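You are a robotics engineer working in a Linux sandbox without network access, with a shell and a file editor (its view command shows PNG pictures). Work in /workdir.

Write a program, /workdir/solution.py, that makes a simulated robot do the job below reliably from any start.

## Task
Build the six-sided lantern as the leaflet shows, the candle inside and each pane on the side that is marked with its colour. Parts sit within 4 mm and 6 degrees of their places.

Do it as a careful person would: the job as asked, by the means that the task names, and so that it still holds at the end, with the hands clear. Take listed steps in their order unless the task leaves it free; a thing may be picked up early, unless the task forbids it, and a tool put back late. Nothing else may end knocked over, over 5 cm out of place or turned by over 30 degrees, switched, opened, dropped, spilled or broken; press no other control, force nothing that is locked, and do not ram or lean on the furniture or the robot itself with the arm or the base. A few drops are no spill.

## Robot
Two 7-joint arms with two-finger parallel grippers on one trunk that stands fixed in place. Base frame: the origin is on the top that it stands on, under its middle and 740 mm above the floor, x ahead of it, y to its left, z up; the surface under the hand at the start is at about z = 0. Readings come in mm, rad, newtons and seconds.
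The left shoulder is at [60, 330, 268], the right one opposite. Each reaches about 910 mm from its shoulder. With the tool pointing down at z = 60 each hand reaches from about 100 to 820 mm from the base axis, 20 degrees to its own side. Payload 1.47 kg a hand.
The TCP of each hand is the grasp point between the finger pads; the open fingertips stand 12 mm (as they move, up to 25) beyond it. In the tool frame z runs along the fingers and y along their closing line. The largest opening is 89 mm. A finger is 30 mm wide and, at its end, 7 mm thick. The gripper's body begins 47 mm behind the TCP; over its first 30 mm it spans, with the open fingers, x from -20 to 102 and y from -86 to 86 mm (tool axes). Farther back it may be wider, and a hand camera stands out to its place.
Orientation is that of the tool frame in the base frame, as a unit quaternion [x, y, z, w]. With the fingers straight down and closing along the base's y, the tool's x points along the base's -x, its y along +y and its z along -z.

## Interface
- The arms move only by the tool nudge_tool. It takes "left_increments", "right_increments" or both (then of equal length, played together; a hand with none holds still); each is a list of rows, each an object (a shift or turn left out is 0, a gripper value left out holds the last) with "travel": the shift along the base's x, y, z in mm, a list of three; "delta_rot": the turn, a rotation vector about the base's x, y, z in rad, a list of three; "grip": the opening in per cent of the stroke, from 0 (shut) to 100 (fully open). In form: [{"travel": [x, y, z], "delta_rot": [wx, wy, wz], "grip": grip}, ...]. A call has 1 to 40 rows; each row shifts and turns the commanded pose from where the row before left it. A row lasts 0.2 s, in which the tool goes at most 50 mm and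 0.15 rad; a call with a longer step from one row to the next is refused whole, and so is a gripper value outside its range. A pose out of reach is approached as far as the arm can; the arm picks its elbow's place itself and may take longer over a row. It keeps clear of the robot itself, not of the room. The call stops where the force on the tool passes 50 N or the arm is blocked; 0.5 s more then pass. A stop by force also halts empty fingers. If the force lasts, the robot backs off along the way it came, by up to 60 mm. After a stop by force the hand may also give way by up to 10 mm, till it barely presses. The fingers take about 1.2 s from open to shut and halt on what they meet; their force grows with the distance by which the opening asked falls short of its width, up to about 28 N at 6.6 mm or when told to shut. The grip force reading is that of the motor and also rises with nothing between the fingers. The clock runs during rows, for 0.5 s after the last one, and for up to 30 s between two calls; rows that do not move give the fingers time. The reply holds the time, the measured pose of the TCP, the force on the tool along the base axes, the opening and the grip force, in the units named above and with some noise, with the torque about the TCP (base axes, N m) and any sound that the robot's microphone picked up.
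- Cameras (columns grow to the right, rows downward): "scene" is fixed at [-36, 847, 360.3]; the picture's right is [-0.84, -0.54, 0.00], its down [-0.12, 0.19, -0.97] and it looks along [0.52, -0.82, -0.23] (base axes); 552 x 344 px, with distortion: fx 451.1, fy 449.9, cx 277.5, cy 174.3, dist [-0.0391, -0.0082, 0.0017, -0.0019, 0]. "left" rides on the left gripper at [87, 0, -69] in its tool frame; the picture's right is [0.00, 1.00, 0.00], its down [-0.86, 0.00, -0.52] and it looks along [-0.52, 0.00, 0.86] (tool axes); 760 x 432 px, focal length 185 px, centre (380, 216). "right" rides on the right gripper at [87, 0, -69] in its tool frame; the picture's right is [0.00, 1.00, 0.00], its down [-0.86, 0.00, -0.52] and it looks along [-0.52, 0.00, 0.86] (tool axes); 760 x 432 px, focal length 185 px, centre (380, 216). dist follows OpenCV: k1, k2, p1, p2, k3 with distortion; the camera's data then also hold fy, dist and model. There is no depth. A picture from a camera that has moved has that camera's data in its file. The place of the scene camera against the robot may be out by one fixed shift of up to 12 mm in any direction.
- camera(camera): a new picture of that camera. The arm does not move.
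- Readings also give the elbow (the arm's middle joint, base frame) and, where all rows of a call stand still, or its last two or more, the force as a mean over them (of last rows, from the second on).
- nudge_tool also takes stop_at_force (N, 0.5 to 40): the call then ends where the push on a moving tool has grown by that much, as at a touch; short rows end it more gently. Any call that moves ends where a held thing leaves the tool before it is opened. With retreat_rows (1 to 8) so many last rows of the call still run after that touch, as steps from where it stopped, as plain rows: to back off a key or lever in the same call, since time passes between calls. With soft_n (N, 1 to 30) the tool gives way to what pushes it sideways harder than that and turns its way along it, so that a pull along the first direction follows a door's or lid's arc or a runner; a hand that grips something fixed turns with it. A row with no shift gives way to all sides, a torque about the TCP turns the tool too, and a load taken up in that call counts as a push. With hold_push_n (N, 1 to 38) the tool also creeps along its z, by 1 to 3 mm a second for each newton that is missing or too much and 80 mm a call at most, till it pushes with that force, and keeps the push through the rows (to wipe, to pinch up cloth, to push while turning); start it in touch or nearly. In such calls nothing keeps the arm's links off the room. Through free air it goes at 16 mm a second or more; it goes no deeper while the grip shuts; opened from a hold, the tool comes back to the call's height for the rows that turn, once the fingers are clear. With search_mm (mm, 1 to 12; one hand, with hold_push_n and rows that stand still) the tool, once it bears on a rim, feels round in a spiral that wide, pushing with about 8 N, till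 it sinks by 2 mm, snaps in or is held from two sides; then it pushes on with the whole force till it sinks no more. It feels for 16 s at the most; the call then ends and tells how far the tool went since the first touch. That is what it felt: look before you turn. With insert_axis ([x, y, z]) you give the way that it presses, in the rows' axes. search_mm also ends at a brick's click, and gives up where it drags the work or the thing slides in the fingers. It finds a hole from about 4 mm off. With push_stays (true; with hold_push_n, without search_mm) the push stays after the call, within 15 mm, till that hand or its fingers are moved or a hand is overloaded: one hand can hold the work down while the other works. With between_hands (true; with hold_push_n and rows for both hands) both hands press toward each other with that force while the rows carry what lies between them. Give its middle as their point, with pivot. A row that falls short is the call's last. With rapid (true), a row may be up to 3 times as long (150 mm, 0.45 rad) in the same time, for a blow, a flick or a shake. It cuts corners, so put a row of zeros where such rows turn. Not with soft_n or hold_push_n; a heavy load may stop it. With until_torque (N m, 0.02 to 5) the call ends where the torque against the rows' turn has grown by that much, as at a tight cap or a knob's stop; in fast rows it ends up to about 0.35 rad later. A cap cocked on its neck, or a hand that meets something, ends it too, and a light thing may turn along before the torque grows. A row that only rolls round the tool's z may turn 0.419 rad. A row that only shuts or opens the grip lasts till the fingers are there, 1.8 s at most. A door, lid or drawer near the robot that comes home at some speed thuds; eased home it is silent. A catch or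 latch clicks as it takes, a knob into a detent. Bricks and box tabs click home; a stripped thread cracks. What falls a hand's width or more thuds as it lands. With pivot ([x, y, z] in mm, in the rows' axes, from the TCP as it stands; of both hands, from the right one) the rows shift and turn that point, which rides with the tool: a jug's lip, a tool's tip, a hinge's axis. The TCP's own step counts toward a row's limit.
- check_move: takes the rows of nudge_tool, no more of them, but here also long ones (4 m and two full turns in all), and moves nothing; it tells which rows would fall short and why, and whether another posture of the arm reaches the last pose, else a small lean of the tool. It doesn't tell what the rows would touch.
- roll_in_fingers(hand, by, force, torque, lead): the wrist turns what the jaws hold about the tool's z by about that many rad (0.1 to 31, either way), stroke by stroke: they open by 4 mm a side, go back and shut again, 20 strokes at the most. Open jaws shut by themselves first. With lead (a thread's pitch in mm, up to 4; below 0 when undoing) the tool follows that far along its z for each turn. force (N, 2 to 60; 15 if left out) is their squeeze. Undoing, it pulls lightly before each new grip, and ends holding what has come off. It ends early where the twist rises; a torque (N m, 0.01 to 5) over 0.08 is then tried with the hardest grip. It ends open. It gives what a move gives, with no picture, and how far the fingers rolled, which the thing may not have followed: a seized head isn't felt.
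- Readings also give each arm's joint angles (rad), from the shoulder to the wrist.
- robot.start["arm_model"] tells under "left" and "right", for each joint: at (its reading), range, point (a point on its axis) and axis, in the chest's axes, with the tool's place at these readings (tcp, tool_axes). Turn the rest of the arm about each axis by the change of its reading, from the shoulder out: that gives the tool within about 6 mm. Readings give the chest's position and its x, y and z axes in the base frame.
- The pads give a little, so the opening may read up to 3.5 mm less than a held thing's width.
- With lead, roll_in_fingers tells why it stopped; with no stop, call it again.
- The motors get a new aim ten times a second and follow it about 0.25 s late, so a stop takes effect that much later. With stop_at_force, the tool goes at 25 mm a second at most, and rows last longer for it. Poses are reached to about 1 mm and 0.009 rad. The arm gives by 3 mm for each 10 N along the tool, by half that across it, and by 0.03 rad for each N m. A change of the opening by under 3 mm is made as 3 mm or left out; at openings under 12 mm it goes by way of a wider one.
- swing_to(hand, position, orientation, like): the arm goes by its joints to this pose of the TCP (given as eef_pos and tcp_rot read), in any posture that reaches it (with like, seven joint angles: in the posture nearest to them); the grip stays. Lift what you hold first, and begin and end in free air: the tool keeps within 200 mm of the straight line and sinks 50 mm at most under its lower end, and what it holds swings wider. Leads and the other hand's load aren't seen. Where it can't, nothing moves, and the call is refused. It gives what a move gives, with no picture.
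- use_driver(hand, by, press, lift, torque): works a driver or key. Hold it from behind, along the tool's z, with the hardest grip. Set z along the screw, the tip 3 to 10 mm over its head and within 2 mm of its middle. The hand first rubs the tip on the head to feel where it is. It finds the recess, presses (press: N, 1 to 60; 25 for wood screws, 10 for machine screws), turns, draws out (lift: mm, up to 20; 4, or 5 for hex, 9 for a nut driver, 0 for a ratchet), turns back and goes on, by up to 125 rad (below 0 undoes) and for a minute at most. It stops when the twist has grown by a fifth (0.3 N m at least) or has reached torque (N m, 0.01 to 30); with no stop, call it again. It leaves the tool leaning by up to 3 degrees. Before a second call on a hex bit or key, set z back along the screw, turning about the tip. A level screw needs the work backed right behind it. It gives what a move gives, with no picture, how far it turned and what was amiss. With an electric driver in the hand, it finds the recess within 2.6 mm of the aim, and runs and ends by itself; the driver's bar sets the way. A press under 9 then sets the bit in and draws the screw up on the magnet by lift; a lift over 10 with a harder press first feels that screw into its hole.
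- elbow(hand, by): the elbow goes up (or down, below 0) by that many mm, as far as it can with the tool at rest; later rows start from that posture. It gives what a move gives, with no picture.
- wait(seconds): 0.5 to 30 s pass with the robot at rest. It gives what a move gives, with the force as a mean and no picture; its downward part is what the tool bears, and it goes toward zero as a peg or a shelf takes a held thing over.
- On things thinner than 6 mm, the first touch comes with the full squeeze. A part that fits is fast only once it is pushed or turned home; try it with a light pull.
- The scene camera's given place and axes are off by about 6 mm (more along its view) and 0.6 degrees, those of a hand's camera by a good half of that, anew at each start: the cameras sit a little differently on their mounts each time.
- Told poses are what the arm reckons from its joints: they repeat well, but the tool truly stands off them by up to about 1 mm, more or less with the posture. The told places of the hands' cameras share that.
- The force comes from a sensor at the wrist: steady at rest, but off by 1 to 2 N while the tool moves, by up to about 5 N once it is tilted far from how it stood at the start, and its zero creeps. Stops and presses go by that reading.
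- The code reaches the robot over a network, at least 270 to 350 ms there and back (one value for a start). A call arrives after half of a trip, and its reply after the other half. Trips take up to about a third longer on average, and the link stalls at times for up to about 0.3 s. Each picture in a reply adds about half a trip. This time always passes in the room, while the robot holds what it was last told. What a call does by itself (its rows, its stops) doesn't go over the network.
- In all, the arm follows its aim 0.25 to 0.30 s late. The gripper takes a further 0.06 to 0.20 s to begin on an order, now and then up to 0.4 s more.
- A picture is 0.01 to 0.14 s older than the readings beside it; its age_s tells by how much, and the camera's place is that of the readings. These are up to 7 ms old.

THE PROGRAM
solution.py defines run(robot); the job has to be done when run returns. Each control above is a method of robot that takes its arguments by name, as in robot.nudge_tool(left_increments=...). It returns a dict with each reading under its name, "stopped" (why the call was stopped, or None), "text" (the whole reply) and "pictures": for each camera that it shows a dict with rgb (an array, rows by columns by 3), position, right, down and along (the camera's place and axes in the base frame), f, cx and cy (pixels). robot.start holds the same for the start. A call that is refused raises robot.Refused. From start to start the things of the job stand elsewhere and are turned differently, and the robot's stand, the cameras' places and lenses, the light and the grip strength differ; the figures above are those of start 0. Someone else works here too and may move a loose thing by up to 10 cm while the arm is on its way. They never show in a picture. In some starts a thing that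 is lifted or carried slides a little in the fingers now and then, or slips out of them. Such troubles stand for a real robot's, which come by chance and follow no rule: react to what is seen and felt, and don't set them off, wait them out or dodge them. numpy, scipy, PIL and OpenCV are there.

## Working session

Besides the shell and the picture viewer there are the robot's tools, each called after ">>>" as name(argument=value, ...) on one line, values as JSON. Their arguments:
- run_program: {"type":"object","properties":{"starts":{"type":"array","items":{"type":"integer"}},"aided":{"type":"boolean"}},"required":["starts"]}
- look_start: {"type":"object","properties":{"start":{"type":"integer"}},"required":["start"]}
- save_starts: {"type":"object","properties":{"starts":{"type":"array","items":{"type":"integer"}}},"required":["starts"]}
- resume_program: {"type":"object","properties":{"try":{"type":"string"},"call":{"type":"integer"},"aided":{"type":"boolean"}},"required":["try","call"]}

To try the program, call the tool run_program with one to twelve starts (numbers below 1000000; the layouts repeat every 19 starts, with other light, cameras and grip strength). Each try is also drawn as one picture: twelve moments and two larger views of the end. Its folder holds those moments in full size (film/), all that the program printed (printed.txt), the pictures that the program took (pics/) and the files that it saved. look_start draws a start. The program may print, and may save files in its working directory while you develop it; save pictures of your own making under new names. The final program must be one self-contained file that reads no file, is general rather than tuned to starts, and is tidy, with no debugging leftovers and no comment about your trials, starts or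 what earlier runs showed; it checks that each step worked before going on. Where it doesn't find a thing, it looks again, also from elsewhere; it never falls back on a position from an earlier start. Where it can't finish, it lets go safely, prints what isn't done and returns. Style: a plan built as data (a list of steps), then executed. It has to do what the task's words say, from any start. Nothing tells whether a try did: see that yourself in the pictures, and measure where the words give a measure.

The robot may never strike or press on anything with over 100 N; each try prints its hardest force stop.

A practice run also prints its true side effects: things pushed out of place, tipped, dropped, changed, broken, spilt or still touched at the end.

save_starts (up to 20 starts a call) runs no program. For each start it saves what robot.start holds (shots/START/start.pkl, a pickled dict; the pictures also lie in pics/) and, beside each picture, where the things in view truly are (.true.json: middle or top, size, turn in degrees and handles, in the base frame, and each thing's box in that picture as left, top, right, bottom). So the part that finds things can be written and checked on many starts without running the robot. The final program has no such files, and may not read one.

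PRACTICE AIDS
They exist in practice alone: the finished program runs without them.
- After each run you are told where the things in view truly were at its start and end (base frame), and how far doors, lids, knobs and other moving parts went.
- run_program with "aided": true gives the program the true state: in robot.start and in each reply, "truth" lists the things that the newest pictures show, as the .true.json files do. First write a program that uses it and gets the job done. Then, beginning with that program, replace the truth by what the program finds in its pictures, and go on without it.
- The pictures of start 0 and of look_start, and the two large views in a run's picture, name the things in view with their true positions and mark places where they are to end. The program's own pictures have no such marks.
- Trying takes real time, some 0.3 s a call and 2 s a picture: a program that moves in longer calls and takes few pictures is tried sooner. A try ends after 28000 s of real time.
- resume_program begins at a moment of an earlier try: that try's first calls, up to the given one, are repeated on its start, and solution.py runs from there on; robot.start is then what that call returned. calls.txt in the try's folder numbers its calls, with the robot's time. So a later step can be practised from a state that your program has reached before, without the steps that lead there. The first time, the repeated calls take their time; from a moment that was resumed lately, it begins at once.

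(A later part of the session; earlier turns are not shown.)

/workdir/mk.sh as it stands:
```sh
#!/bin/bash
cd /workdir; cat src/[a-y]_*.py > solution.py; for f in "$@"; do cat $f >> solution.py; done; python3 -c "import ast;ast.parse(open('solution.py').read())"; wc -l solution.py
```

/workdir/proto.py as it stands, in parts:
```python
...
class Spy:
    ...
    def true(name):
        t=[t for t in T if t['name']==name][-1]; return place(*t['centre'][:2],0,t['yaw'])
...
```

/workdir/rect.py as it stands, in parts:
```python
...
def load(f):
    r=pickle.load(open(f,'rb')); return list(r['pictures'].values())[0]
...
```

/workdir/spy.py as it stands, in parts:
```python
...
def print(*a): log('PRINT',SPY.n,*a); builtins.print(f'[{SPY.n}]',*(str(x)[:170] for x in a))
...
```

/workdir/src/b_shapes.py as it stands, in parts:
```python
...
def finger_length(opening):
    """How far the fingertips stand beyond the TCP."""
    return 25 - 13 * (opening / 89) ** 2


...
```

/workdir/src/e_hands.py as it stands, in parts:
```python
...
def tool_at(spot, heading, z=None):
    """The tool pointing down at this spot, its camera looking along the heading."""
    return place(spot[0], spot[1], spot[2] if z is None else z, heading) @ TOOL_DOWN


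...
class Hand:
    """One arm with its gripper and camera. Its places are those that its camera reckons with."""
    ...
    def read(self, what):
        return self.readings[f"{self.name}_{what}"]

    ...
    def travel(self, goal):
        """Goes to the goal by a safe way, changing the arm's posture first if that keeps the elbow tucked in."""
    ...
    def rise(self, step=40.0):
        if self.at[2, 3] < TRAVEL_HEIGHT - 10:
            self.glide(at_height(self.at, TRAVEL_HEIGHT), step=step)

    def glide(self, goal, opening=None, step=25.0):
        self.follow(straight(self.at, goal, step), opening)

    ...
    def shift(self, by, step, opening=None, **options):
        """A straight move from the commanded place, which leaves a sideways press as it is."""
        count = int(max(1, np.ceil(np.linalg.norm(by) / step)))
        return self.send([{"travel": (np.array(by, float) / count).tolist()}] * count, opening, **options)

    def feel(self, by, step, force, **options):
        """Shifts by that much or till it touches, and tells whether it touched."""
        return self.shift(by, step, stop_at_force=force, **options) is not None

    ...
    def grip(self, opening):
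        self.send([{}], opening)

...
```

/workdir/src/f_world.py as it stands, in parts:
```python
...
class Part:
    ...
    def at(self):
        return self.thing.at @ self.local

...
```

```bash
cd /workdir && cat src/c_vision.py src/d_search.py
```

```text
# ---------------------------------------------------------------- seeing

CAMERA_IN_TOOL = frame(Rotation.from_euler("y", -31.1, degrees=True).as_matrix() @ place(yaw=90)[:3, :3], [87, 0, -69])
Fit = namedtuple("Fit", "at share count spread")


class View:
    """A picture of a hand camera. The mount is that camera's offset from its told place."""

    def __init__(self, picture, mount, opening):
        self.rgb = np.asarray(picture["rgb"], np.uint8)
        self.focal = picture["f"]
        self.centre = np.array([picture["cx"], picture["cy"]]) - 0.5
        axes = Rotation.from_matrix(np.column_stack([picture[k] for k in ("right", "down", "along")])).as_matrix()
        self.told = frame(axes, picture["position"])
        self.tool = self.told @ inverse(CAMERA_IN_TOOL)
        self.mount = mount
        self.gripper = Shape().add(gripper_shape(opening), self.tool)

    @property
    def camera(self):
        return self.told @ self.mount

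    @cached_property
    def tones(self):
        return Tones(self)

    def pixels(self, points):
        seen = apply(inverse(self.camera), points)
        return self.focal * seen[..., :2] / np.maximum(seen[..., 2:], 1.0) + self.centre

    def sample(self, pixels, image=None):
        columns, rows = np.moveaxis(np.float32(pixels), -1, 0)
        return np.float32(cv2.remap(self.rgb if image is None else image, columns, rows, cv2.INTER_LINEAR))

    def inside(self, pixels, border=4):
        return ((pixels > border) & (pixels < np.array(self.rgb.shape[1::-1]) - 1 - border)).all(-1)

    def hidden(self, points, shape, margin):
        """Which points lie behind the shape's solids, grown by the margin."""
        eye = self.camera[:3, 3]
        out = np.zeros(len(points), bool)
        for _, faces in shape.solids:
            start = points @ faces[:, :3].T + faces[:, 3] - margin
            end = faces[:, :3] @ eye + faces[:, 3] - margin
            crossing = start / np.where(start == end, 1e-9, start - end)
            enter = np.where((start > 0) & (end <= 0), crossing, 0).max(1)
            leave = np.where((start <= 0) & (end > 0), crossing, 1).min(1)
            out |= (enter < leave) & ~((start > 0) & (end > 0)).any(1)
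        return out

    def shows(self, points, own, others):
        free = self.inside(self.pixels(points)) & ~self.hidden(points, self.gripper, 1.0)
        return free & ~self.hidden(points, own, -0.4) & ~self.hidden(points, others, 1.5)


class Probe:
    """The contrast across each visible edge point of a shape in one view, and how those points move with it."""
    STEP = 0.25

    def __init__(self, view, shape, at, others, reach):
        points, directions = shape.outline(apply(inverse(at), view.camera[:3, 3]))
        shown = view.shows(apply(at, points), Shape().add(shape, at), others)
        points, directions = points[shown], directions[shown]
        to_camera = inverse(view.camera) @ at
        seen, along = apply(to_camera, points), directions @ to_camera[:3, :3].T
        plane = np.cross(seen, along)
        plane /= np.linalg.norm(plane[:, :2], axis=1, keepdims=True) + 1e-9
        slope = plane * view.focal / seen[:, 2:]
        own = slope @ to_camera[:3, :3]
        self.by_place = np.hstack([own, np.radians(np.cross(points, own))])
        self.by_mount = -np.hstack([slope, np.radians(np.cross(seen, slope))])
        self.offsets = np.arange(-reach - 1.5, reach + 1.6, self.STEP)
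        self.contrast = np.zeros((len(points), len(self.offsets)))
        if len(points):
            rays = view.pixels(apply(at, points))[:, None] + self.offsets[:, None] * plane[:, None, :2]
            change = gaussian_filter1d(view.sample(rays), 0.5 / self.STEP, axis=1, order=1) / self.STEP
            self.contrast = np.linalg.norm(change, axis=2)

    def support(self, steps):
        """How well the edges would lie on contrast after each of these small steps of the shape."""
        peaks = self.contrast - gaussian_filter1d(self.contrast, 2.0 / self.STEP, axis=1, mode="nearest")
        peaks = np.maximum(peaks, 0)
        peaks = gaussian_filter1d(peaks / (peaks + 4), 0.6 / self.STEP, axis=1)
        index = np.rint((steps @ self.by_place.T - self.offsets[0]) / self.STEP).astype(int)
        return peaks[np.arange(len(peaks)), np.clip(index, 0, len(self.offsets) - 1)].sum(1)

    def nearest(self, reach):
        """The offset in pixels of the picture's edge from each point, and whether there is such an edge."""
        before, here, after = self.contrast[:, :-2], self.contrast[:, 1:-1], self.contrast[:, 2:]
        offsets = self.offsets[1:-1]
        merit = np.sqrt(here) * np.exp(-0.5 * (offsets / reach) ** 2) * ((here > before) & (here >= after) & (here > 5))
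        pick = np.arange(len(merit)), merit.argmax(1)
        bend = np.minimum(before[pick] - 2 * here[pick] + after[pick], -1e-6)
        offset = offsets[pick[1]] + self.STEP * np.clip((before[pick] - after[pick]) / (2 * bend), -1, 1)
        return offset, merit[pick] > 0


ON_TABLE = np.array([20, 20, 0, 0, 0, 20.0])


def snap(views, shape, starts, others, span, toll=0.0, start_toll=0.0):
    """The place with the best edge support on grids round the starts, that far along and about each own axis."""
    shares = np.stack(np.meshgrid(*(np.linspace(-1, 1, 13) if s else [0.0] for s in span)), -1).reshape(-1, 6)
    support = np.array([sum(Probe(view, shape, at, others, 16).support(shares * span) for view in views)
                        - start_toll * k for k, at in enumerate(starts)]) - toll * np.sqrt(abs(shares)).sum(1)
    start, step = np.unravel_index(support.argmax(), support.shape)
    return starts[start] @ twist(shares[step] * span)


def fit(views, shape, at, others, freedom=ON_TABLE, mount_freedom=np.zeros(6), reaches=(2.5, 1.5, 1.0, 1.0)):
    """Moves the shape, and the camera's mount if that is given freedom, till its edges lie on those in the views."""
    freedom = np.r_[freedom, mount_freedom]
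    free = freedom > 0
    prior, total = np.diag(1 / freedom[free] ** 2), np.zeros(free.sum())
    for reach in reaches:
        probes = [Probe(view, shape, at, others, 2 * reach) for view in views]
        offset, found = np.hstack([probe.nearest(reach) for probe in probes])
        slopes = np.vstack([np.hstack([probe.by_place, probe.by_mount]) for probe in probes])[:, free]
        step = np.zeros(12)
        for _ in range(6):
            miss = offset - slopes @ step[free]
            weight = found / (1 + (miss / (0.4 * reach)) ** 2)
            information = (slopes.T * weight) @ slopes + prior
            step[free] = np.linalg.solve(information, (slopes.T * weight) @ offset - prior @ total)
        total += step[free]
        at = at @ twist(step[:6])
        for view in views:
            view.mount = view.mount @ twist(step[6:])
    spread = np.zeros(12)
    spread[free] = np.sqrt(np.diag(np.linalg.inv(information)))
    return Fit(at, (found * (abs(miss) < 0.8)).sum() / max(1, len(miss)), len(miss), spread[:6])


def fit_mount(sightings, shape):
    """Finds a camera's mount from its views of a shape on the table, each with the place where it seemed to be."""
    views = [view for view, _ in sightings]
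    effects = np.vstack([np.hstack([np.eye(3, 2), -view.camera[:3, :3]]) for view in views])
    x, y, *shift = np.linalg.lstsq(effects, np.hstack([at[:3, 3] for _, at in sightings]), rcond=None)[0]
    for view in views:
        view.mount = view.mount @ place(*shift)
    at = place(x, y, 0, yaw_of(sightings[-1][1]))
    return fit(views, shape, at, Shape(), ON_TABLE, np.array([3, 3, 3, 0.6, 0.6, 0.6]), (4, 2.5, 1.5, 1, 1))



# Ranges of log(red / green), log(green / blue) and log(green), each taken against the table's.
TONES = {
    "table": [(-0.08, 0.07), (-0.1, 0.12), (-9, 0.16)],
    "cream": [(-0.15, 0.08), (-0.08, 0.25), (0.16, 9)],
    "wood": [(0.08, 0.38), (0.02, 0.33), (-9, -0.2)],
    "warm": [(0.09, 0.36), (0.3, 0.72), (-9, 9)],
    "brass": [(0.08, 0.6), (0.55, 9), (-9, 9)],
    "green": [(-9, -0.06), (0.1, 9), (-9, 9)],
    "blue": [(-9, 0.1), (-9, -0.14), (-9, 9)],
    "orange": [(0.34, 9), (0.05, 9), (-9, 9)],
    "peach": [(0.12, 0.5), (0.2, 0.8), (-0.03, 9)],
}
COLOURS = ("blue", "green", "orange")
MARK_TONES = ("blue", "green", "peach")
BLENDS = {"glass": COLOURS, "mark": MARK_TONES}
WORK_AREA = np.array([(40.0, -520.0), (640.0, 660.0)])


class Tones:
    """The colours in a view, freed of the camera's cast."""

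    def __init__(self, view):
        self.view, self.maps = view, {}
        table = block(range(100, 520, 20), range(-300, 460, 20), [0])
        table = table[view.shows(table, Shape(), Shape())]
        white = np.median(view.sample(view.pixels(table)[None])[0], 0) if len(table) else view.rgb.mean((0, 1))
        smooth = cv2.GaussianBlur(np.float32(view.rgb), (0, 0), 0.6)
        red, green, blue = np.moveaxis(np.log((smooth + 4) / (white + 4)), 2, 0)
        self.ratios = np.float16(np.dstack([red - green, green - blue, green]))
        rows, columns = np.mgrid[2:view.rgb.shape[0]:4, 2:view.rgb.shape[1]:4]
        rays = np.dstack([(np.dstack([columns, rows]) - view.centre) / view.focal, np.ones(rows.shape)])
        covered = view.hidden(apply(view.camera, 400 * rays.reshape(-1, 3)), view.gripper, 2.0)
        self.clear = cv2.resize(np.uint8(~covered).reshape(rows.shape), view.rgb.shape[1::-1])

    def likeness(self, colour):
        """From 0 to 1 for each pixel."""
        if colour in BLENDS:
            return np.max([self.likeness(one) for one in BLENDS[colour]], 0)
        low, high = np.float32(TONES[colour]).T
        return np.clip(np.minimum(self.ratios - low, high - self.ratios).min(2) / 0.08 + 0.5, 0, 1)

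    def votes(self, colour, points):
        """1 where a point shows that colour, -1 where it shows another, 0 where it is out of sight."""
        if colour not in self.maps:
            self.maps[colour] = np.int16(100 * (2 * self.likeness(colour) - 1) * self.clear)
        return self.view.sample(self.view.pixels(points), self.maps[colour]) / 100


def likely_places(views, shape, area, yaws, count=6, cell=4.0, rim=32):
    """The places in the area where the views best show the shape's colours."""
    x, y = np.meshgrid(*(np.arange(low - rim * cell, high + rim * cell, cell) for low, high in area.T), indexing="ij")
    spots = [(colour, point, weight) for colour, points, weight in shape.patches for point in points]
    maps = {(colour, z): sum(view.tones.votes(colour, np.dstack([x, y, np.full(x.shape, z)])) for view in views)
            for colour, z in {(colour, point[2]) for colour, point, _ in spots}}
    rows, columns = np.array(x.shape) - 2 * rim
    score = np.zeros((len(yaws), rows, columns), np.float32)
    for layer, yaw in zip(score, yaws):
        cells = rim + np.rint(apply(place(yaw=yaw), [point for _, point, _ in spots]) / cell).astype(int)
        for (colour, point, weight), (i, j, _) in zip(spots, cells):
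            layer += weight * maps[colour, point[2]][i:i + rows, j:j + columns]
    found = []
    for _ in range(count):
        k, i, j = np.unravel_index(score.argmax(), score.shape)
        found.append(place(x[i + rim, j + rim], y[i + rim, j + rim], 0, yaws[k]))
        score[abs(yaws - yaws[k]) <= 15, max(0, i - 4):i + 5, max(0, j - 4):j + 5] = -np.inf
    return found


def colour_match(views, shape, at, others):
    """The share of the shape's patches in sight that show their colour."""
    total = seen = 0.0
    for view in views:
        for colour, points, weight in shape.patches:
            points = apply(at, points)
            points = points[view.shows(points, Shape(), others)]
            if len(points):
                total += weight * view.tones.votes(colour, points[None]).sum()
                seen += weight * len(points)
    return 0.5 + 0.5 * total / seen if seen else 0.0


def best_views(views, shape, at, others, count=4):
    """The views that show most of the shape, and show it largest."""
    def extent(view):
        points = apply(at, shape.outline(apply(inverse(at), view.camera[:3, 3]))[0][::3])
        points = points[view.shows(points, Shape().add(shape, at), others)]
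        return (1 / np.linalg.norm(points - view.camera[:3, 3], axis=1)).sum()
    return sorted(views, key=extent, reverse=True)[:count]


def colour_votes(views, colours, points, others):
    """For each colour, the share of the points in sight that show it."""
    votes = [[view.tones.votes(colour, points[None])[0][view.shows(points, Shape(), others)] for view in views]
             for colour in colours]
    return np.array([(np.hstack(some) + 1).sum() / max(2, 2 * len(np.hstack(some))) for some in votes])


def two_of_each(votes):
    """Gives six things two of each colour by their votes; None if another way to do so is nearly as good."""
    orders = sorted(set(permutations([0, 0, 1, 1, 2, 2])), key=lambda order: -votes[range(6), order].sum())
    if votes[range(6), orders[0]].sum() - votes[range(6), orders[1]].sum() < 0.3:
        return None
    return [COLOURS[k] for k in orders[0]]


# ---------------------------------------------------------------- a part that may lie anyhow

def unexplained(view, part, known):
    """Votes for each pixel: for the part's colour in patches of its size, but not where a known part accounts for it."""
    likeness = cv2.morphologyEx(view.tones.likeness(part.tone), cv2.MORPH_CLOSE, np.ones((7, 7)))
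    breadth = int(2 * np.ptp(part.kind.shape.corners[:, 0]))
    votes = 2 * likeness - 0.7 - 1.3 * cv2.blur(likeness, (breadth, breadth)) ** 2
    for other in known:
        cover = np.zeros(votes.shape, np.uint8)
        for corners, _ in other.kind.standing.solids:
            cv2.fillConvexPoly(cover, cv2.convexHull(np.int32(view.pixels(apply(other.at, corners)).round())), 1)
        cover = cv2.dilate(cover, np.ones((3, 3))) > 0
        votes[cover] = np.maximum(votes[cover], 0) * (other.tone != part.tone)
    return votes * view.tones.clear


def blobs(views, maps, count=7, cell=8.0):
    """Yields the spots over the table that get most votes."""
    steps = [np.arange(low, high, cell) for low, high in WORK_AREA.T] + [np.arange(cell / 2, 120, cell)]
    grid = np.stack(np.meshgrid(*steps, indexing="ij"), -1)
    rows = grid.reshape(len(grid), -1, 3)
    total = sum(view.sample(view.pixels(rows), votes) for view, votes in zip(views, maps)).reshape(grid.shape[:3])
    total = gaussian_filter(np.maximum(total, 0) ** 2, 1.5)
    for _ in range(count):
        spot = grid[np.unravel_index(total.argmax(), total.shape)]
        total[np.linalg.norm(grid - spot, axis=3) < 40] = -1
        yield spot


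def fill_blob(views, maps, shape, spot):
    """The place near a spot in which the shape covers most votes, by ever finer random trials, and those votes."""
    random = np.random.default_rng(0)
    points = random.uniform(shape.corners.min(0), shape.corners.max(0), (1000, 3))
    points = points[shape.clearance(points) < 0][:80]
    middle = points.mean(0)
    turns, spots = Rotation.from_quat(random.normal(size=(3000, 4))), random.normal(spot, 10, (3000, 3))
    for size in np.geomspace(1, 0.05, 12):
        cloud = (points - middle) @ turns.inv().as_matrix()
        spots[:, 2] = np.maximum(spots[:, 2], -cloud[..., 2].min(1))
        merit = np.zeros(len(spots))
        for view, votes in zip(views, maps):
            pixels = view.pixels(spots[:, None] + cloud)
            spread = pixels - pixels.mean(1, keepdims=True)
            merit += view.sample(pixels, votes).mean(1) * np.sqrt(abs(np.linalg.det(spread.transpose(0, 2, 1) @ spread)))
        best = np.argsort(-merit)[:12].repeat(40)
        at = frame(turns[best[0]].as_matrix(), spots[best[0]]) @ place(*-middle)
        turns = turns[best] * Rotation.from_rotvec(random.normal(0, 0.3 * size, (len(best), 3)))
        spots = random.normal(spots[best], 10 * size)
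    return at, merit.max()


def end_for_end(at, length):
    return at @ twist([0, 0, length, 180, 0, 0])


def right_way_round(views, shape, at):
    """Shifts a round part along its axis, or turns it end for end, till its outline is what stands out in the views."""
    radius, length = shape.corners.max(0)[[0, 2]]
    along, across = np.arange(-25.0, length + 26), np.array([-radius - 4, *radius * np.linspace(-0.76, 0.76, 7), radius + 4])
    stands_out = 0
    for view in views:
        side = unit(np.cross(at[:3, 2], at[:3, 3] - view.camera[:3, 3]))
        points = at[:3, 3] + along[:, None, None] * at[:3, 2] + across[:, None] * side
        tones = np.log(view.sample(view.pixels(points)) + 8)
        change = tones[:, 1:-1, None] - tones[:, None, [0, -1]]
        change = np.linalg.norm(change - 0.7 * change.mean(3, keepdims=True), axis=3).min(2)
        stands_out = stands_out + np.tanh(change / 0.2) - 0.5
    strip = block(across[1:-1], [0], along).reshape(-1, len(along), 3).swapaxes(0, 1)
    choices = [turned @ place(z=shift) for turned in (np.eye(4), end_for_end(np.eye(4), length)) for shift in range(-22, 23)]
    return at @ max(choices, key=lambda choice: stands_out[shape.clearance(apply(inverse(choice), strip)) < 0].sum())


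def notch_contrast(view, at):
    """How much a post's top differs from its middle at the two notches that its grooves leave, and opposite them."""
    tones = np.log(view.sample(view.pixels(apply(at, [POST_MIDDLE] + NOTCHES))) + 8)
    return np.linalg.norm(tones[1:] - tones[0].mean(0), axis=2).mean(1) @ [1, 1, -1, -1]


def fit_loose(views, kind, at, others, reaches=(4, 2.5, 1.5, 1, 1)):
    """Fits a part that is free to lie any way, from about this place."""
    freedom = np.array([3, 3, 3, 3, 3, 3 * (not kind.rolls)])
    at = snap(views, kind.rough, [at], others, [0, 0, 6, 0, 0, 30 * (kind.name == "roof")], toll=2)
    found = fit(views, kind.rough, at, others, freedom, reaches=reaches)
    if kind.rolls and lean_of(found.at) > 45:
        turned = fit(views, kind.rough, right_way_round(views, kind.rough, found.at), others, freedom)
        return turned if turned.share > found.share - 0.15 else found
    if found.at[2, 2] < 0 and kind.name != "roof":
        return fit(views, kind.rough, end_for_end(found.at, kind.rough.corners[:, 2].max()), others, freedom)
    return found


def turned_by_grooves(views, at, others):
    """Turns a post that is more or less upright about its axis, till its grooves are where the views show them."""
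    above = [view for view in views if view.shows(apply(at, POST_MIDDLE), Shape(), others).all()
             and unit(apply(inverse(at), view.camera[:3, 3]) - [0, 0, POST_LENGTH])[2] > 0.5]
    turns = [at @ place(yaw=yaw) for yaw in range(0, 360, 4)]
    at = max(turns, key=lambda at: sum(notch_contrast(view, at) for view in above))
    return fit(views, POST, at, others, np.array([1, 1, 1, 1, 1, 5])).at


# ---------------------------------------------------------------- a part in the fingers

def fit_in_hand(view, part, held, others):
    """The part's place in the tool frame if it has slid straight down or twisted, or None if it is not seen there."""
    shape, up = Shape().add(part.kind.shape, held), (view.tool @ held)[:3, 2]
    if part.colour:
        slides = np.arange(-34, 6, 0.5)
        strip = apply(view.tool @ held, block(np.arange(-24.5, 25), [0], [PANE_HEIGHT]))
        strip = strip[np.argsort(np.linalg.norm(strip - view.camera[:3, 3], axis=1))]
        line = np.vstack([strip, strip + strip[-1] - strip[0]]) + slides[:, None, None] * up
        likeness = view.tones.likeness(part.colour)
        votes = np.max([view.sample(view.pixels(line + y * view.tool[:3, 1]), likeness) for y in (-1, 0, 1)], 0)
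        merit = votes[:, :len(strip)].mean(1) - votes[:, len(strip):].mean(1)
        if merit.max() < 0.3:
            return None
        at = frame(view.tool[:3, :3], view.tool[:3, 3] + slides[merit.argmax()] * up)
        found = fit([view], shape, at, others, np.array([0, 1, 0, 0.3, 0, 0]), reaches=(1.5, 1, 1))
    else:
        twists = part.kind.name == "roof" or wrap(15 * round(heading_of(inverse(held)) / 15)) in GROOVE_IN_SIGHT
        starts = [frame(view.tool[:3, :3], view.tool[:3, 3] + slide * up) for slide in range(0, -33, -4)]
        at = snap([view], shape, starts, others, [0, 1.5, 2, 0, 0, 0], start_toll=0.4)
        at = snap([view], shape, [at], others, [0, 0, 1.5, 0, 3 * (part.kind.name != "candle"), 9 * twists], toll=3)
        found = fit([view], shape, at, others, np.array([0.5, 1, 3, 0.3, 0.3, 3 * twists]), reaches=(1.5, 1, 1))
    return inverse(view.tool) @ found.at @ held if found.share > 0.45 else None


def fit_from_two_sides(views, part, held):
    """The part's place in the tool frame of the first view, after any slide or swivel between the pads, or None."""
    tool, fingers, down = views[0].tool, views[0].gripper, -held[:3, 2]
    starts = [tool @ twist([*slide * down, 0, swivel, 0]) for slide in range(-6, 37, 6) for swivel in range(-21, 22, 3)]
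    at = snap(views, Shape().add(part.kind.rough, held), starts, fingers, [8, 0, 4, 0, 0, 0]) @ held
    found = fit_loose(views, part.kind, at, fingers, reaches=(2.5, 1.5, 1, 1))
    return inverse(tool) @ found.at if found.share > 0.55 else None
```

```bash
cd /workdir && cat spy.py inject.py ed.py dev.py t31.py t32.py; ls runs | tail -20
```

```text
# ======== development wrapper
import pickle,builtins,time,inspect,traceback
def log(*a):
    with open('log.txt','a') as f: builtins.print(*a,file=f)
def print(*a): log('PRINT',SPY.n,*a); builtins.print(f'[{SPY.n}]',*(str(x)[:170] for x in a))
def ps(at): return 'None' if at is None else '%.1f %.1f %.1f y%.1f l%.1f'%(*at[:3,3],yaw_of(at),lean_of(at))
def callers(): return '<'.join(f.function for f in inspect.stack(0)[2:9] if f.function not in('call','w','look','<genexpr>','<listcomp>','run','run0','carry_out','send','<module>'))
class Spy:
    def __init__(s,robot): s.r=robot; s.start=robot.start; s.Refused=robot.Refused; s.n=0; s.last=robot.start; s.truth=None; s.B=None
    def __getattr__(s,name):
        def call(**kw):
            r=getattr(s.r,name)(**kw); s.n+=1
            if name=='camera':
                hn=kw['camera']; h=s.B.hands[hn=='right']; T=s.B.table; s.truth=r.get('truth')
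                state=dict(things=[t.at for t in T.things],parts=[(p.kind.name,p.colour,p.thing and (T.things+[T.ground]).index(p.thing),p.local,p.fitted) for p in T.parts],marks=T.marks,part=h.part and T.parts.index(h.part),as_taken=h.known,held=h.held)
                pickle.dump(dict(p=dict(r['pictures'][hn]),hand=hn,read={k:v for k,v in s.last.items() if k not in('pictures','text','truth')},truth=r.get('truth'),tag=callers(),mount=h.mount,state=state),open(f'p{s.n:03d}.pkl','wb'))
            elif name=='check_move':
                if r.get('would fall short'): log('   check',r['text'][:250])
            else:
                s.last=r
                if r['stopped'] and 'as was asked' not in r['stopped']: print('stopped',callers(),r['stopped'][:70],r['left_eef_pos' if 'left hand' in r['stopped'] else 'right_eef_pos'])
                if 'out of reach' in r['text']: print('REACH',callers(),[l for l in r['text'].split('\n') if 'out of reach' in l][0][50:])
                if 'sound' in r['text'] or 'heard' in r['text']: print('SOUND',[l for l in r['text'].split('\n') if 'sound' in l or 'heard' in l])
                if 'leant' in r['text']: print('LEANT',callers())
            return r
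        return call
def spy(owner,name,text):
    f=getattr(owner,name) if owner else globals()[name]
    def w(*a,**k):
        r=f(*a,**k); t=text(r,*a,**k)
        if t: log(f'[{SPY.n} {SPY.last["time_s"]:.0f}s]',t)
        return r
    setattr(owner,name,w) if owner else globals().__setitem__(name,w)
LASTFIT=[None]
spy(None,'fit',lambda r,*a,**k:LASTFIT.__setitem__(0,r))
spy(Table,'track',lambda r,T,v,th,load:(r or print('LOST',th.name,'%.2f'%LASTFIT[0].share,LASTFIT[0].count,callers())) and f'  track {th.name} {ps(th.at)} s{LASTFIT[0].share:.2f} n{LASTFIT[0].count}')
spy(Table,'search',lambda r,T,v,th,**k:f'search {th.name} {k} {r and ps(r.at)} {r and round(r.share,2)}')
spy(Table,'locate',lambda r,T,v,p,g:f'  locate {p.kind.name} {untwist(inverse(g[0])@r.at).round(1)} s{r.share:.2f} n{r.count} sd {r.spread.round(1)}')
spy(Builder,'calibrate',lambda r,B,h:f'calib {h.name} {untwist(h.mount).round(2)} s{LASTFIT[0].share:.2f}')
spy(Builder,'approach',lambda r,B,o:(r or print('NO WAY',o.__name__)) and (f'{name_of(r.part.colour,r.part.kind.name).upper()} {r.hand.name} turn {heading_of(r.grip.tool):.0f} lean {lean_of(r.grip.tool):.0f} r {r.hand.polar(r.path[0])[0]:.0f} wrist {r.hand.wrist(r.path[0]):.0f} {r.hand.wrist(r.path[-1]):.0f} cost {r.grip.cost}' if r.grip else print('SHOVE',r.hand.name,r.path[1][:3,3].round(),r.path[-2][:3,3].round())))
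spy(Hand,'swing',lambda r,h,*a:'travel' in callers() and print('REPOSTURE',h.name,callers()))
MID=dict(post=62,pane=54,candle=34,roof=51); KEY=dict(post='post',pane='pane',candle='votive',roof='roof')
def versus(part,at):
    c=apply(at,[0,0,MID[part.kind.name]]); T=[t for t in SPY.truth or [] if t['name'].endswith(KEY[part.kind.name])]
    if not T: return f'{c.round()} lean {lean_of(at):.0f} yaw {yaw_of(at):.0f}'
    t=min(T,key=lambda t:np.linalg.norm(c-t['centre']))
    return f"{c.round()} err {(c-t['centre']).round(1)} lean {lean_of(at):.1f}/{t['tilt']} yaw {yaw_of(at):.0f}/{t['yaw']:.0f}"
spy(None,'fit_from_two_sides',lambda r,V,p,h:print('TWO SIDES',p.kind.name,'s%.2f'%LASTFIT[0].share,None if r is None else f'{untwist(inverse(h)@r).round(1)} {versus(p,V[0].tool@r)}'))
spy(Table,'track_stray',lambda r,T,v,p:f'  stray {r} s{LASTFIT[0].share:.2f} n{LASTFIT[0].count} {versus(p,p.at)}')
spy(Hand,'close_on',lambda r,h,g,o,gr:f'  close {r} opening {h.read("opening")} miss {untwist(inverse(g)@h.at).round(1)} force {h.read("ft_force")}')
spy(None,'fit_in_hand',lambda r,v,p,h,o:'  in hand '+('None' if r is None else f'{untwist(inverse(h)@r).round(1)} s{LASTFIT[0].share:.2f}'))
spy(Hand,'push_home',lambda r,h,g,d:((r is None or r>np.clip(d/3,4,7)) and print(f'JAM {h.part.kind.name} {r and round(r,1)}')) or f'  short {r and round(r,1)} miss {untwist(inverse(g)@h.at).round(1)}')
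spy(Table,'sits',lambda r,T,v,p:None if r else 'NOT SITTING' if 'look_for' in callers() else print('NOT SITTING',p.kind.name))
spy(Hand,'look',lambda r,h:None)
def strays():
    out=[]
    for t in SPY.truth or []:
        if t['name'].split()[-1] in('post','pane','votive','roof') and (t['tilt']>4): out.append((t['name'],t['centre'],t['yaw'],t['tilt']))
    return out
spy(Builder,'look_for',lambda r,B,p,*a:print('FOUND',p.thing and (p.thing.name,versus(p,p.at)),'' if p.thing else strays()))
run0=globals().get("run0",run)
def run(robot):
    global SPY
    np.set_printoptions(precision=2,suppress=True,linewidth=200)
    SPY=Spy(robot); init=Builder.__init__
    def w(B,r): init(B,r); SPY.B=B
    Builder.__init__=w
    try: run0(SPY)
    finally: Builder.__init__=init
    builtins.print('time',SPY.last['time_s'],'cpu %.0f'%time.process_time())

# ======== development faults
put0=Builder.put; DONE=set(); PICK={}
def put(B,hand,seat):
    n=sum(p.fitted for p in B.table.parts)
    if not PICK:
        rng=np.random.default_rng(int(abs(B.table.plinth.at[0,3])*1000))
        PICK.update(rng=rng,drops={int(rng.integers(1,7)),int(rng.integers(7,10)),int(rng.integers(10,13)),int(rng.choice([0,13,rng.integers(1,7)]))})
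    if n not in DONE and seat.thing is B.table.plinth:
        DONE.add(n); rng=PICK['rng']
        if n in PICK['drops']:
            end=at_height(seat.thing.at@seat.local@inverse(hand.held),280)
            path=hand.arc(hand.at,end); u=rng.uniform(-0.2,1.1); k=max(0,int(min(u,1)*len(path))-2)
            rows=rows_along(hand.at,path); still=[{"travel":[0,0,0]}]
            hand.send(rows[:k]+[dict(r,grip=min(100,(hand.grasp.width+14)/0.89)) for r in (rows[k:k+4] if u>0 else still*3)])
            hand.grip(hand.grasp.opening)
            raise Trouble('INJECTED DROP u %.2f'%u)
    return put0(B,hand,seat)
Builder.put=put
def sub(path, old, new, count=1):
    s=open(path).read(); assert s.count(old)>=1, (path, old[:60]); open(path,'w').write(s.replace(old,new,count))
def cut(path, a, b, new):
    s=open(path).read(); i=s.index(a); j=s.index(b,i) if b else len(s); open(path,'w').write(s[:i]+new+s[j:])
A,B,C,D,E,F,G=('src/%s.py'%n for n in 'a_head b_shapes c_vision d_search e_hands f_world g_job'.split())
import pickle,glob,sys,os,json
for f in sorted(glob.glob('/workdir/src/[a-y]_*.py')): exec(compile(open(f).read(),f,'exec'))
np.set_printoptions(precision=2,suppress=True,linewidth=200)
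def pose_str(at): return '%.2f %.2f %.2f yaw %.2f lean %.2f'%(*at[:3,3],yaw_of(at),lean_of(at))
def draw(view,items,others=None,k=2,grip=False):
    m=cv2.resize(view.rgb[...,::-1].astype(np.uint8),None,fx=k,fy=k,interpolation=cv2.INTER_CUBIC)
    for shape,at in items:
        p,_=shape.outline(apply(inverse(at),view.camera[:3,3])); p=apply(at,p)
        ok=view.shows(p,Shape().add(shape,at),others or Shape())
        for q in view.pixels(p[ok]): cv2.circle(m,tuple(np.rint(((q+.5)*k-.5)*4).astype(int).tolist()),2,(255,255,0),-1,cv2.LINE_AA,2)
    if grip:
        for c,_ in view.gripper.solids[2:]:
            cv2.polylines(m,[cv2.convexHull(np.rint(view.pixels(c)*k).astype(np.int32))],True,(0,0,255))
    return m
def crop(view,m,pts,k,size=(500,400)):
    q=view.pixels(np.atleast_2d(pts)).mean(0)*k
    return cv2.getRectSubPix(m,size,(float(round(q[0]))+.5,float(round(q[1]))+.5))
def tile(ims,n,name='/workdir/v.png'):
    ims=list(ims)
    while len(ims)%n: ims.append(ims[0]*0)
    cv2.imwrite(name,np.vstack([np.hstack(ims[i:i+n]) for i in range(0,len(ims),n)]))
def LV(run,n,mount=None):
    r=pickle.load(open(glob.glob(f'/workdir/runs/{run:03d}_*/p{n:03d}.pkl')[0],'rb'))
    v=View(r['p'],r.get('mount',np.eye(4)) if mount is None else twist(mount),r['read'][r['hand']+'_opening']); v.rec=r; return v
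def ortho(v,at,hw,hh,s):
    j,i=np.meshgrid(np.arange(-hw,hw,s),np.arange(hh,-hh,-s))
    q=v.pixels(apply(at,np.stack([j,i,0*j],-1))).astype(np.float32)
    return cv2.remap(v.rgb[...,::-1].astype(np.uint8),q[...,0],q[...,1],cv2.INTER_CUBIC)
def LP(path,mount=None):
    r=pickle.load(open(path,'rb'))
    v=View(r['p'],r.get('mount',np.eye(4)) if mount is None else twist(mount),r['read'][r['hand']+'_opening']); v.rec=r; v.path=path; return v
def LS(run,s,n): return LP(f'/workdir/runs/{run:03d}_start{s}/p{n:03d}.pkl')
def tags(run,s):
    return [(int(f[-7:-4]),pickle.load(open(f,'rb'))['tag']) for f in sorted(glob.glob(f'/workdir/runs/{run:03d}_start{s}/p*.pkl'))]
def truth_of(d):
    T=[]
    for f in sorted(glob.glob(d+'/p*.pkl'))[:12]: T+=pickle.load(open(f,'rb'))['truth']
    def g(n):
        c=[place(*t['centre'][:2],0,t['yaw']) for t in T if t['name']==n]
        if c: return c[0]
        key=n.split()[0]
        c={tuple(t['centre']):t for t in T if t['name'].endswith(key)}
        return place(*np.mean([k[:2] for k in c],0),0,list(c.values())[0]['yaw'])
    return {k:g(n) for k,n in dict(plinth='lantern plinth',posts='post holder',panes='pane holder',candle='flameless votive',roof='lantern roof').items()}
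def dirs():
    D={}
    for d in sorted(glob.glob('/workdir/runs/01[45]_start*')): D[int(d.split('start')[-1])]=d
    return [D[k] for k in sorted(D)]
def surveys(d): return [LP(f) for f in sorted(glob.glob(d+'/p*.pkl'))[:4]]
def twelve(d):
    F=sorted(glob.glob(d+'/p*.pkl')); M={}
    for f in F[12:]:
        r=pickle.load(open(f,'rb')); M[r['hand']]=r['mount']
        if len(M)==2: break
    V=[LP(f) for f in F[:12]]
    for v in V: v.mount=M.get(v.rec['hand'],v.mount)
    return V
PLINTH=plinth_shape()
def table_of(v):
    T=Table(); s=v.rec['state']; T.marks=s['marks']
    for t,at in zip(T.things,s['things']): t.at=at
    for p,(k,c,th,local,fitted) in zip(T.parts,s['parts']):
        p.colour=c; p.fitted=fitted; p.move_to(None if th is None else (T.things+[T.ground])[th],local)
    return T
def true_in_hand(v,key):
    c=[t for t in v.rec['truth'] if t['name'].endswith(key)]
    return min(c,key=lambda t:np.linalg.norm(v.tool[:3,3]-t['centre']-[0,0,40]))
exec(open('dev.py').read())
import time
class R: start=pickle.load(open('shots/0/start.pkl','rb'))
rd=dict(R.start); H=Hand(R,'left',rd),Hand(R,'right',rd)
print([(k,len(KINDS[k].rough.filling)) for k in KINDS])
C=[(f,i,at) for f,i,at,err in pickle.load(open('strays.pkl','rb')) if err<8]
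for s,n in ((7,408),(4,479),(0,512)):
    f=[f for f in sorted(glob.glob(f'runs/024_start{s}/p*.pkl')) if int(f[-7:-4])>=n][0]; T=table_of(LP(f)); p=T.ground.parts[0]; C.append((f,T.parts.index(p),p.at))
ims=[]
for f,i,at in C:
    v=LP(f); T=table_of(v); part=T.parts[i]; T.note_stray(part,[v],at) if part.kind.name!='post' or lean_of(at)>60 else part.move_to(T.ground,at)
    st=[s for s in PLAN if s.kind==part.kind.name and s.colour==part.colour][0]
    seats=[Seat(T.plinth,a,st.depth) for a in st.seats][:1]
    t0=time.time(); w=next(ways(T,part,seats,H),None)
    if w: continue
    w=next(shoves(T,part,H),None)
    print(f[9:],part.kind.name,part.middle[:3,3].round(),'lean %.0f'%lean_of(at),'lift %.1f'%(part.at-at)[2,3],w and (w.hand.name,w.path[1][:3,3].round(),w.path[-2][:3,3].round()),'%.1fs'%(time.time()-t0))
    m=np.full((300,300,3),255,np.uint8); c=part.middle[:3,3]
    P=lambda p:np.int32(np.c_[150-(p[:,1]-c[1])*0.8,150-(p[:,0]-c[0])*0.8])
    for q in P(kit_points(T,part)): cv2.circle(m,tuple(q.tolist()),1,(90,90,90))
    for q in P(apply(part.at,part.kind.rough.filling)): cv2.circle(m,tuple(q.tolist()),1,(0,160,0))
    if w:
        for a,col in ((w.path[1],(0,0,255)),(w.path[-2],(255,0,0))): cv2.polylines(m,[P(apply(a,oblong(-16,16,9.5,0)))],True,col)
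    cv2.putText(m,f[9:-4],(2,14),0,0.5,(0,0,255),1); ims.append(m)
tile(ims,5)
exec(open('dev.py').read())
run,s=int(sys.argv[1]),int(sys.argv[2]); ims=[]
for n in sys.argv[3:]:
    v=LS(run,s,int(n)); T=table_of(v); G=T.ground.parts
    m=draw(v,[(p.kind.rough,p.at) for p in G],None,2)
    c=apply(G[0].at,[0,0,54]) if G else v.tool[:3,3]*[1,1,0.2]
    ims.append(crop(v,m,c,2,(500,400)))
tile(ims,3)
022_start32
023_start0
023_start1
023_start3
023_start4
023_start6
023_start7
023_start8
023_start9
024_start0
024_start4
024_start7
025_start1
025_start10
025_start2
025_start3
025_start5
025_start6
025_start8
025_start9
```

```bash
cd /workdir && for s in 1 6; do echo == $s; cat runs/025_start$s/printed.txt | cut -c1-200 | head -60; done; grep -n "close\|stray" runs/025_start1/log.txt | head -60
```

```text
== 1
[101] SOUND ['heard: thud']
[102] post: INJECTED DROP u 0.19
[117] FOUND ('table', '[273. 319.  31.] err [-0.5  1.2  0.1] lean 89.6/90 yaw 68/-113') 
[117] NO WAY ways
[147] NO WAY ways
[157] post: the fingers did not get hold of it
[164] FOUND ('post holder', '[267. 301.  70.] err [-1.2  0.2 -0. ] lean 0.0/0 yaw -92/-92') 
[164] NO WAY ways
[190] NO WAY ways
[220] NO WAY ways
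[270] TWO SIDES post s0.68 [-1.2 -0.8 -0.9 -0.1  0.  -0. ] [420. -58. 255.] err [-0.2 -1.2 -1.4] lean 0.0/0 yaw 50/-101
[350] SOUND ['heard: thud']
[351] green pane: INJECTED DROP u 0.03
[366] FOUND ('table', '[273. -41.   4.] err [-1.4 -1.7  2.2] lean 89.4/90 yaw -130/-130') 
[376] stopped grip<close_on<take<fetch stopped in row 1 (right hand): the held thing left the tool; the comma [290.4, -53.2, 28.6]
[378] green pane: the fingers did not get hold of it
[393] FOUND ('table', '[271. -44.   4.] err [-0.9 -1.3  2.1] lean 88.9/90 yaw 50/-130') 
[403] stopped grip<close_on<take<fetch stopped in row 1 (right hand): the held thing left the tool; the comma [296.3, -61.9, 28.8]
[405] green pane: the fingers did not get hold of it
[420] FOUND ('table', '[268. -49.   5.] err [-1.3 -1.9  2.9] lean 89.2/90 yaw 50/-130') 
[447] stopped follow<glide<rise<take<fetch stopped in row 15 (right hand): the held thing left the tool; the comm [285.2, -63.0, 262.8]
[447] SOUND ['heard: thud']
[447] green pane: the right arm did not get there (stopped in row 15 (right hand): the held thing left the tool; the commanded pose is now the measured one)
[463] FOUND ('table', '[265. -65.   6.] err [-1.  -1.8  3.8] lean 88.1/90 yaw 67/-114') 
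[544] SOUND ['heard: thud']
[545] blue pane: INJECTED DROP u 0.41
[560] FOUND ('table', '[435. -38.   3.] err [-0.4 -1.9  0.8] lean 90.0/90 yaw -98/-98') 
[582] stopped follow<glide<rise<take<fetch stopped in row 1 (right hand): the held thing left the tool; the comma [456.9, -40.7, 50.7]
[582] blue pane: the right arm did not get there (stopped in row 1 (right hand): the held thing left the tool; the commanded pose is now the measured one)
[598] FOUND ('table', '[434. -38.   5.] err [-1.2 -0.5  2.9] lean 87.6/90 yaw 83/-97') 
[627] TWO SIDES pane s0.73 [-0.5  1.6  0.4  0.1  0.4  2.8] [420.  63. 272.] err [-1.1  0.1 -0.4] lean 0.4/180 yaw 3/-179
[693] Stopped: no pane can be got into its place.
[696] Not done: green pane, roof.
time 1312.4 cpu 73
== 6
[72] SOUND ['heard: thud']
[73] post: INJECTED DROP u 0.50
[88] FOUND ('table', '[375.  65.  10.] err [ 1.4 -1.5  1. ] lean 89.0/90 yaw 21/20') 
[110] TWO SIDES post s0.78 [ 1.1  0.3 -0.3 -0.6 -0.7  0. ] [422. -57. 256.] err [ 1.7  1.1 -1.4] lean 0.9/1 yaw -42/-97
[161] NOT SITTING post
[368] SOUND ['heard: thud']
[369] orange pane: INJECTED DROP u 0.18
[384] FOUND ('table', '[ 319. -220.   28.] err [ 2.  -0.5  1.6] lean 89.5/90 yaw 60/-120') 
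[389] NO WAY ways
[445] orange pane: the fingers did not get hold of it
[460] FOUND ('table', '[ 319. -219.   27.] err [2.  0.  1.4] lean 89.1/90 yaw -120/-120') 
[482] TWO SIDES pane s0.73 [  0.2   0.2 107.8 179.2   0.3  -0. ] [419.  60. 249.] err [ 0.  -0.6 -2. ] lean 0.9/180 yaw 180/179
[498] SOUND ['heard: thud, thud']
[499] orange pane: INJECTED DROP u 0.74
[515] FOUND ('table', '[416.  59.   7.] err [ 2.  -0.1  4.9] lean 86.4/90 yaw -162/-162') 
[526] stopped grip<close_on<take<fetch stopped in row 1 (left hand): the held thing left the tool; the comman [402.9, 87.8, 27.0]
[528] orange pane: the fingers did not get hold of it
[543] FOUND ('table', '[409.  58.   2.] err [ 0.3 -0.8 -0.3] lean 90.0/90 yaw -157/-157') 
[607] Stopped: no pane can be got into its place.
[610] Not done: orange pane, roof.
time 1198.1 cpu 62
19:[43 86s]   close True opening 37.5 miss [ 0.2 -0.   0.6  0.3  0.1  0. ] force [0.1, 0.0, 0.2]
30:[72 137s]   close True opening 17.9 miss [-0.6 -0.1  0.1 -0.1 -0.3  0.3] force [0.3, 0.0, -0.3]
41:[98 184s]   close True opening 17.9 miss [-0.   0.2  0.1 -0.1  0.2 -0. ] force [0.1, 0.2, -0.2]
55:[131 239s]   close True opening 17.6 miss [ 0.3 -0.1 -0.8 -0.1 -0.1  0.1] force [0.1, -0.2, -0.3]
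67:[157 286s]   close False opening 36.1 miss [  -0.2   -0.2 -101.6    0.1   -0.     0. ] force [-0.2, 0.2, -0.3]
76:[175 317s]   close True opening 17.9 miss [ 0.1  0.3  0.   0.   0.1 -0.2] force [-0.3, 0.0, -0.2]
88:[202 366s]   close True opening 17.6 miss [ 0.1 -0.3  0.1  0.2 -0.1  0.1] force [-0.3, 0.1, 0.0]
100:[230 420s]   close True opening 17.6 miss [-0.1 -0.  -0.4  0.1 -0.1  0.2] force [-0.3, 0.0, -0.1]
109:[253 468s]   stray True s0.85 n86 [272. 318.  32.] err [-0.6  0.4  0.6] lean 89.6/90 yaw 67/-113
110:[255 470s]   stray True s0.85 n84 [272. 318.  32.] err [-0.7  0.2  0.6] lean 89.5/90 yaw 67/-113
111:[259 479s]   close True opening 17.6 miss [ 0.2 -0.1 -1.1 -0.3 -0.2  0.1] force [-0.1, 0.2, -0.3]
114:[274 509s]   stray True s0.91 n69 [419. -58. 256.] err [-0.5 -0.9 -0.4] lean 0.6/0 yaw -100/-101
116:[278 517s]   stray True s0.77 n52 [420. -58. 256.] err [-0.5 -1.  -0.5] lean 0.6/0 yaw -100/-101
117:[280 519s]   stray True s0.80 n51 [419. -58. 257.] err [-0.8 -1.1  0.7] lean 0.6/0 yaw -100/-101
118:[288 533s]   close True opening 17.6 miss [-0.8  0.3 -0.2  0.2 -0.1 -0.1] force [-0.1, 0.3, 0.1]
129:[315 585s]   close True opening 3.9 miss [-0.3 -0.3 -0.   0.1 -0.3  0.2] force [0.3, 0.4, 0.1]
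140:[347 648s]   close True opening 3.9 miss [ 0.1  0.  -0.6  0.  -0.2  0.1] force [0.1, 0.1, 0.2]
151:[370 693s]   stray True s0.95 n82 [273. -41.   5.] err [-0.9 -1.6  2.9] lean 89.7/90 yaw -130/-130
152:[372 695s]   stray True s0.94 n82 [273. -41.   4.] err [-0.8 -1.7  2.3] lean 89.9/90 yaw -130/-130
153:PRINT 376 stopped grip<close_on<take<fetch stopped in row 1 (right hand): the held thing left the tool; the comma [290.4, -53.2, 28.6]
154:[378 709s]   close False opening 69.2 miss [  0.4   2.6 -65.5  -0.2   0.3  -0.2] force [0.0, 0.1, 0.5]
164:[397 746s]   stray True s0.94 n82 [271. -44.   5.] err [-0.8 -1.   2.6] lean 89.3/90 yaw 50/-130
165:[399 748s]   stray True s0.95 n82 [271. -44.   4.] err [-0.9 -1.   2.4] lean 89.6/90 yaw 50/-130
166:PRINT 403 stopped grip<close_on<take<fetch stopped in row 1 (right hand): the held thing left the tool; the comma [296.3, -61.9, 28.8]
167:[405 762s]   close False opening 68.9 miss [  0.4   3.6 -66.   -0.7  -0.1  -0. ] force [0.0, 0.3, 0.3]
177:[424 801s]   stray True s0.94 n82 [268. -49.   5.] err [-1.  -1.7  2.6] lean 89.9/90 yaw 50/-130
179:[429 808s]   stray True s0.94 n82 [268. -49.   4.] err [-0.9 -1.7  1.9] lean 90.0/90 yaw 50/-130
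181:[434 816s]   stray True s0.94 n82 [268. -49.   3.] err [-0.8 -1.6  1.3] lean 90.0/90 yaw 50/-130
183:[439 823s]   stray True s0.98 n82 [268. -49.   3.] err [-0.8 -1.5  0.9] lean 89.8/90 yaw 50/-130
184:[441 825s]   stray True s0.98 n82 [268. -49.   3.] err [-0.8 -1.5  1.1] lean 89.7/90 yaw 50/-130
185:[445 835s]   close True opening 51.2 miss [-0.5 -0.8 -2.3  0.3  0.1 -0. ] force [-0.3, 0.6, 1.0]
199:[474 887s]   close True opening 3.9 miss [-0.3  0.2 -0.5  0.   0.3 -0.1] force [-0.1, 0.2, -0.1]
210:[509 953s]   close True opening 3.9 miss [-0.2 -0.1 -0.1 -0.1 -0.4 -0.2] force [-0.5, 0.2, 0.1]
221:[541 1014s]   close True opening 3.9 miss [ 0.1  0.3 -0.7  0.  -0.2  0.1] force [0.0, 0.4, 0.1]
232:[564 1062s]   stray True s0.98 n82 [434. -38.   3.] err [-0.7 -1.6  1.2] lean 89.4/90 yaw -98/-98
234:[569 1069s]   stray True s0.98 n82 [434. -37.   3.] err [-0.7 -1.4  0.8] lean 90.0/90 yaw -98/-98
236:[574 1076s]   stray True s0.98 n82 [434. -37.   3.] err [-0.7 -1.3  0.6] lean 89.8/90 yaw -98/-98
237:[576 1078s]   stray True s0.98 n81 [434. -37.   3.] err [-0.8 -1.3  0.8] lean 89.7/90 yaw -98/-98
238:[580 1088s]   close True opening 50.7 miss [-0.3 -0.5 -2.6  0.3 -0.4  0.2] force [-0.8, 0.3, 0.5]
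249:[602 1131s]   stray True s0.96 n81 [434. -37.   3.] err [-0.7 -0.5  0.9] lean 89.6/90 yaw 83/-97
250:[604 1133s]   stray True s0.98 n81 [434. -37.   3.] err [-0.7 -0.4  1. ] lean 89.8/90 yaw 83/-97
252:[609 1141s]   stray True s0.98 n81 [434. -37.   3.] err [-0.7 -0.4  1.1] lean 89.7/90 yaw 83/-97
253:[611 1143s]   stray True s0.96 n81 [434. -37.   3.] err [-0.8 -0.4  1.2] lean 89.6/90 yaw 83/-97
254:[616 1154s]   close True opening 51.2 miss [-0.1 -0.5 -2.6  0.  -0.1  0.3] force [-0.2, 0.5, 0.1]
257:[631 1184s]   stray True s0.86 n70 [420.  63. 272.] err [-1.2  0.1 -0.4] lean 0.4/180 yaw 2/-179
258:[633 1186s]   stray True s0.84 n70 [420.  63. 272.] err [-1.2  0.1 -0.4] lean 0.4/180 yaw 2/-179
259:[640 1199s]   close True opening 3.9 miss [ 0.3 -0.1 -0.   0.  -0.3  0.2] force [0.1, 0.0, -0.1]
270:[673 1264s]   close True opening 3.9 miss [-0.2  0.1 -0.3  0.   0.   0.1] force [-0.3, 0.6, 0.3]
```

```bash
cd /workdir && ls runs/025_start1 | grep -v pkl; sed -n 370,379p runs/025_start1/calls.txt | cut -c1-400; echo; sed -n 440,448p runs/025_start1/calls.txt | cut -c1-400; grep -n "finger_length" -r *.py | head
```

```text
calls.txt
film
film.png
log.txt
pics
printed.txt
solution.py
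370 693.1 s camera
371 694.7 s nudge_tool
372 695.0 s camera
373 696.7 s nudge_tool
374 701.1 s nudge_tool
375 702.4 s nudge_tool
376 704.3 s nudge_tool
377 707.2 s nudge_tool
378 709.4 s nudge_tool
379 713.2 s nudge_tool

440 824.9 s nudge_tool
441 825.2 s camera
442 826.9 s nudge_tool
443 831.3 s nudge_tool
444 832.5 s nudge_tool
445 834.6 s nudge_tool
446 836.6 s nudge_tool
447 840.3 s nudge_tool
448 842.3 s nudge_tool
solution.py:264:def finger_length(opening):
solution.py:272:    inner, tip = opening / 2 + 1.5, finger_length(opening)
solution.py:950:        growth, self.grasp = finger_length(grasp.width) - finger_length(grasp.opening), grasp
solution.py:1262:        spot = [depth / 2 - min(depth, 35) + finger_length(width), 0, height]
solution.py:1378:                spot = apply(place(*middle[:2], tip, bearing), [ahead[:, 0].min() - 26, aside, finger_length(0)])
```

```bash
cd /workdir && cat > exp_tips.py <<'EOF'

def run(robot):
    rd=dict(robot.start); h=Hand(robot,'right',rd)
    h.rise(); h.travel(tool_at([330,-60,100],180))
    for op in (0,18,36,45,51,56,62,69,80,89):
        h.glide(tool_at([330,-60,42],180),op); h.grip(op)
        t=h.feel([0,0,-45],3,5); z1=h.at[2,3]; f1=h.read('ft_force')
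        h.shift([0,0,5],3)
        t2=h.feel([0,0,-15],0.6,2); z2=h.at[2,3]
        print(op,h.read('opening'),t,round(z1,1),f1,t2,round(z2,1),h.read('ft_force'),'model',round(finger_length(op),1))
        h.shift([0,0,15],5)
EOF
./mk.sh exp_tips.py; python3 - <<'EOF'
import json,glob
for t in json.load(open(glob.glob('/workdir/shots/1/*scene*.true.json')[0] if glob.glob('/workdir/shots/1/*scene*.true.json') else glob.glob('/workdir/shots/1/pics/*.true.json')[0])) if True else []:
    print(t if isinstance(t,str) else (t['name'],t['centre']))
EOF
```

```text
1801 solution.py
time_s
things
```

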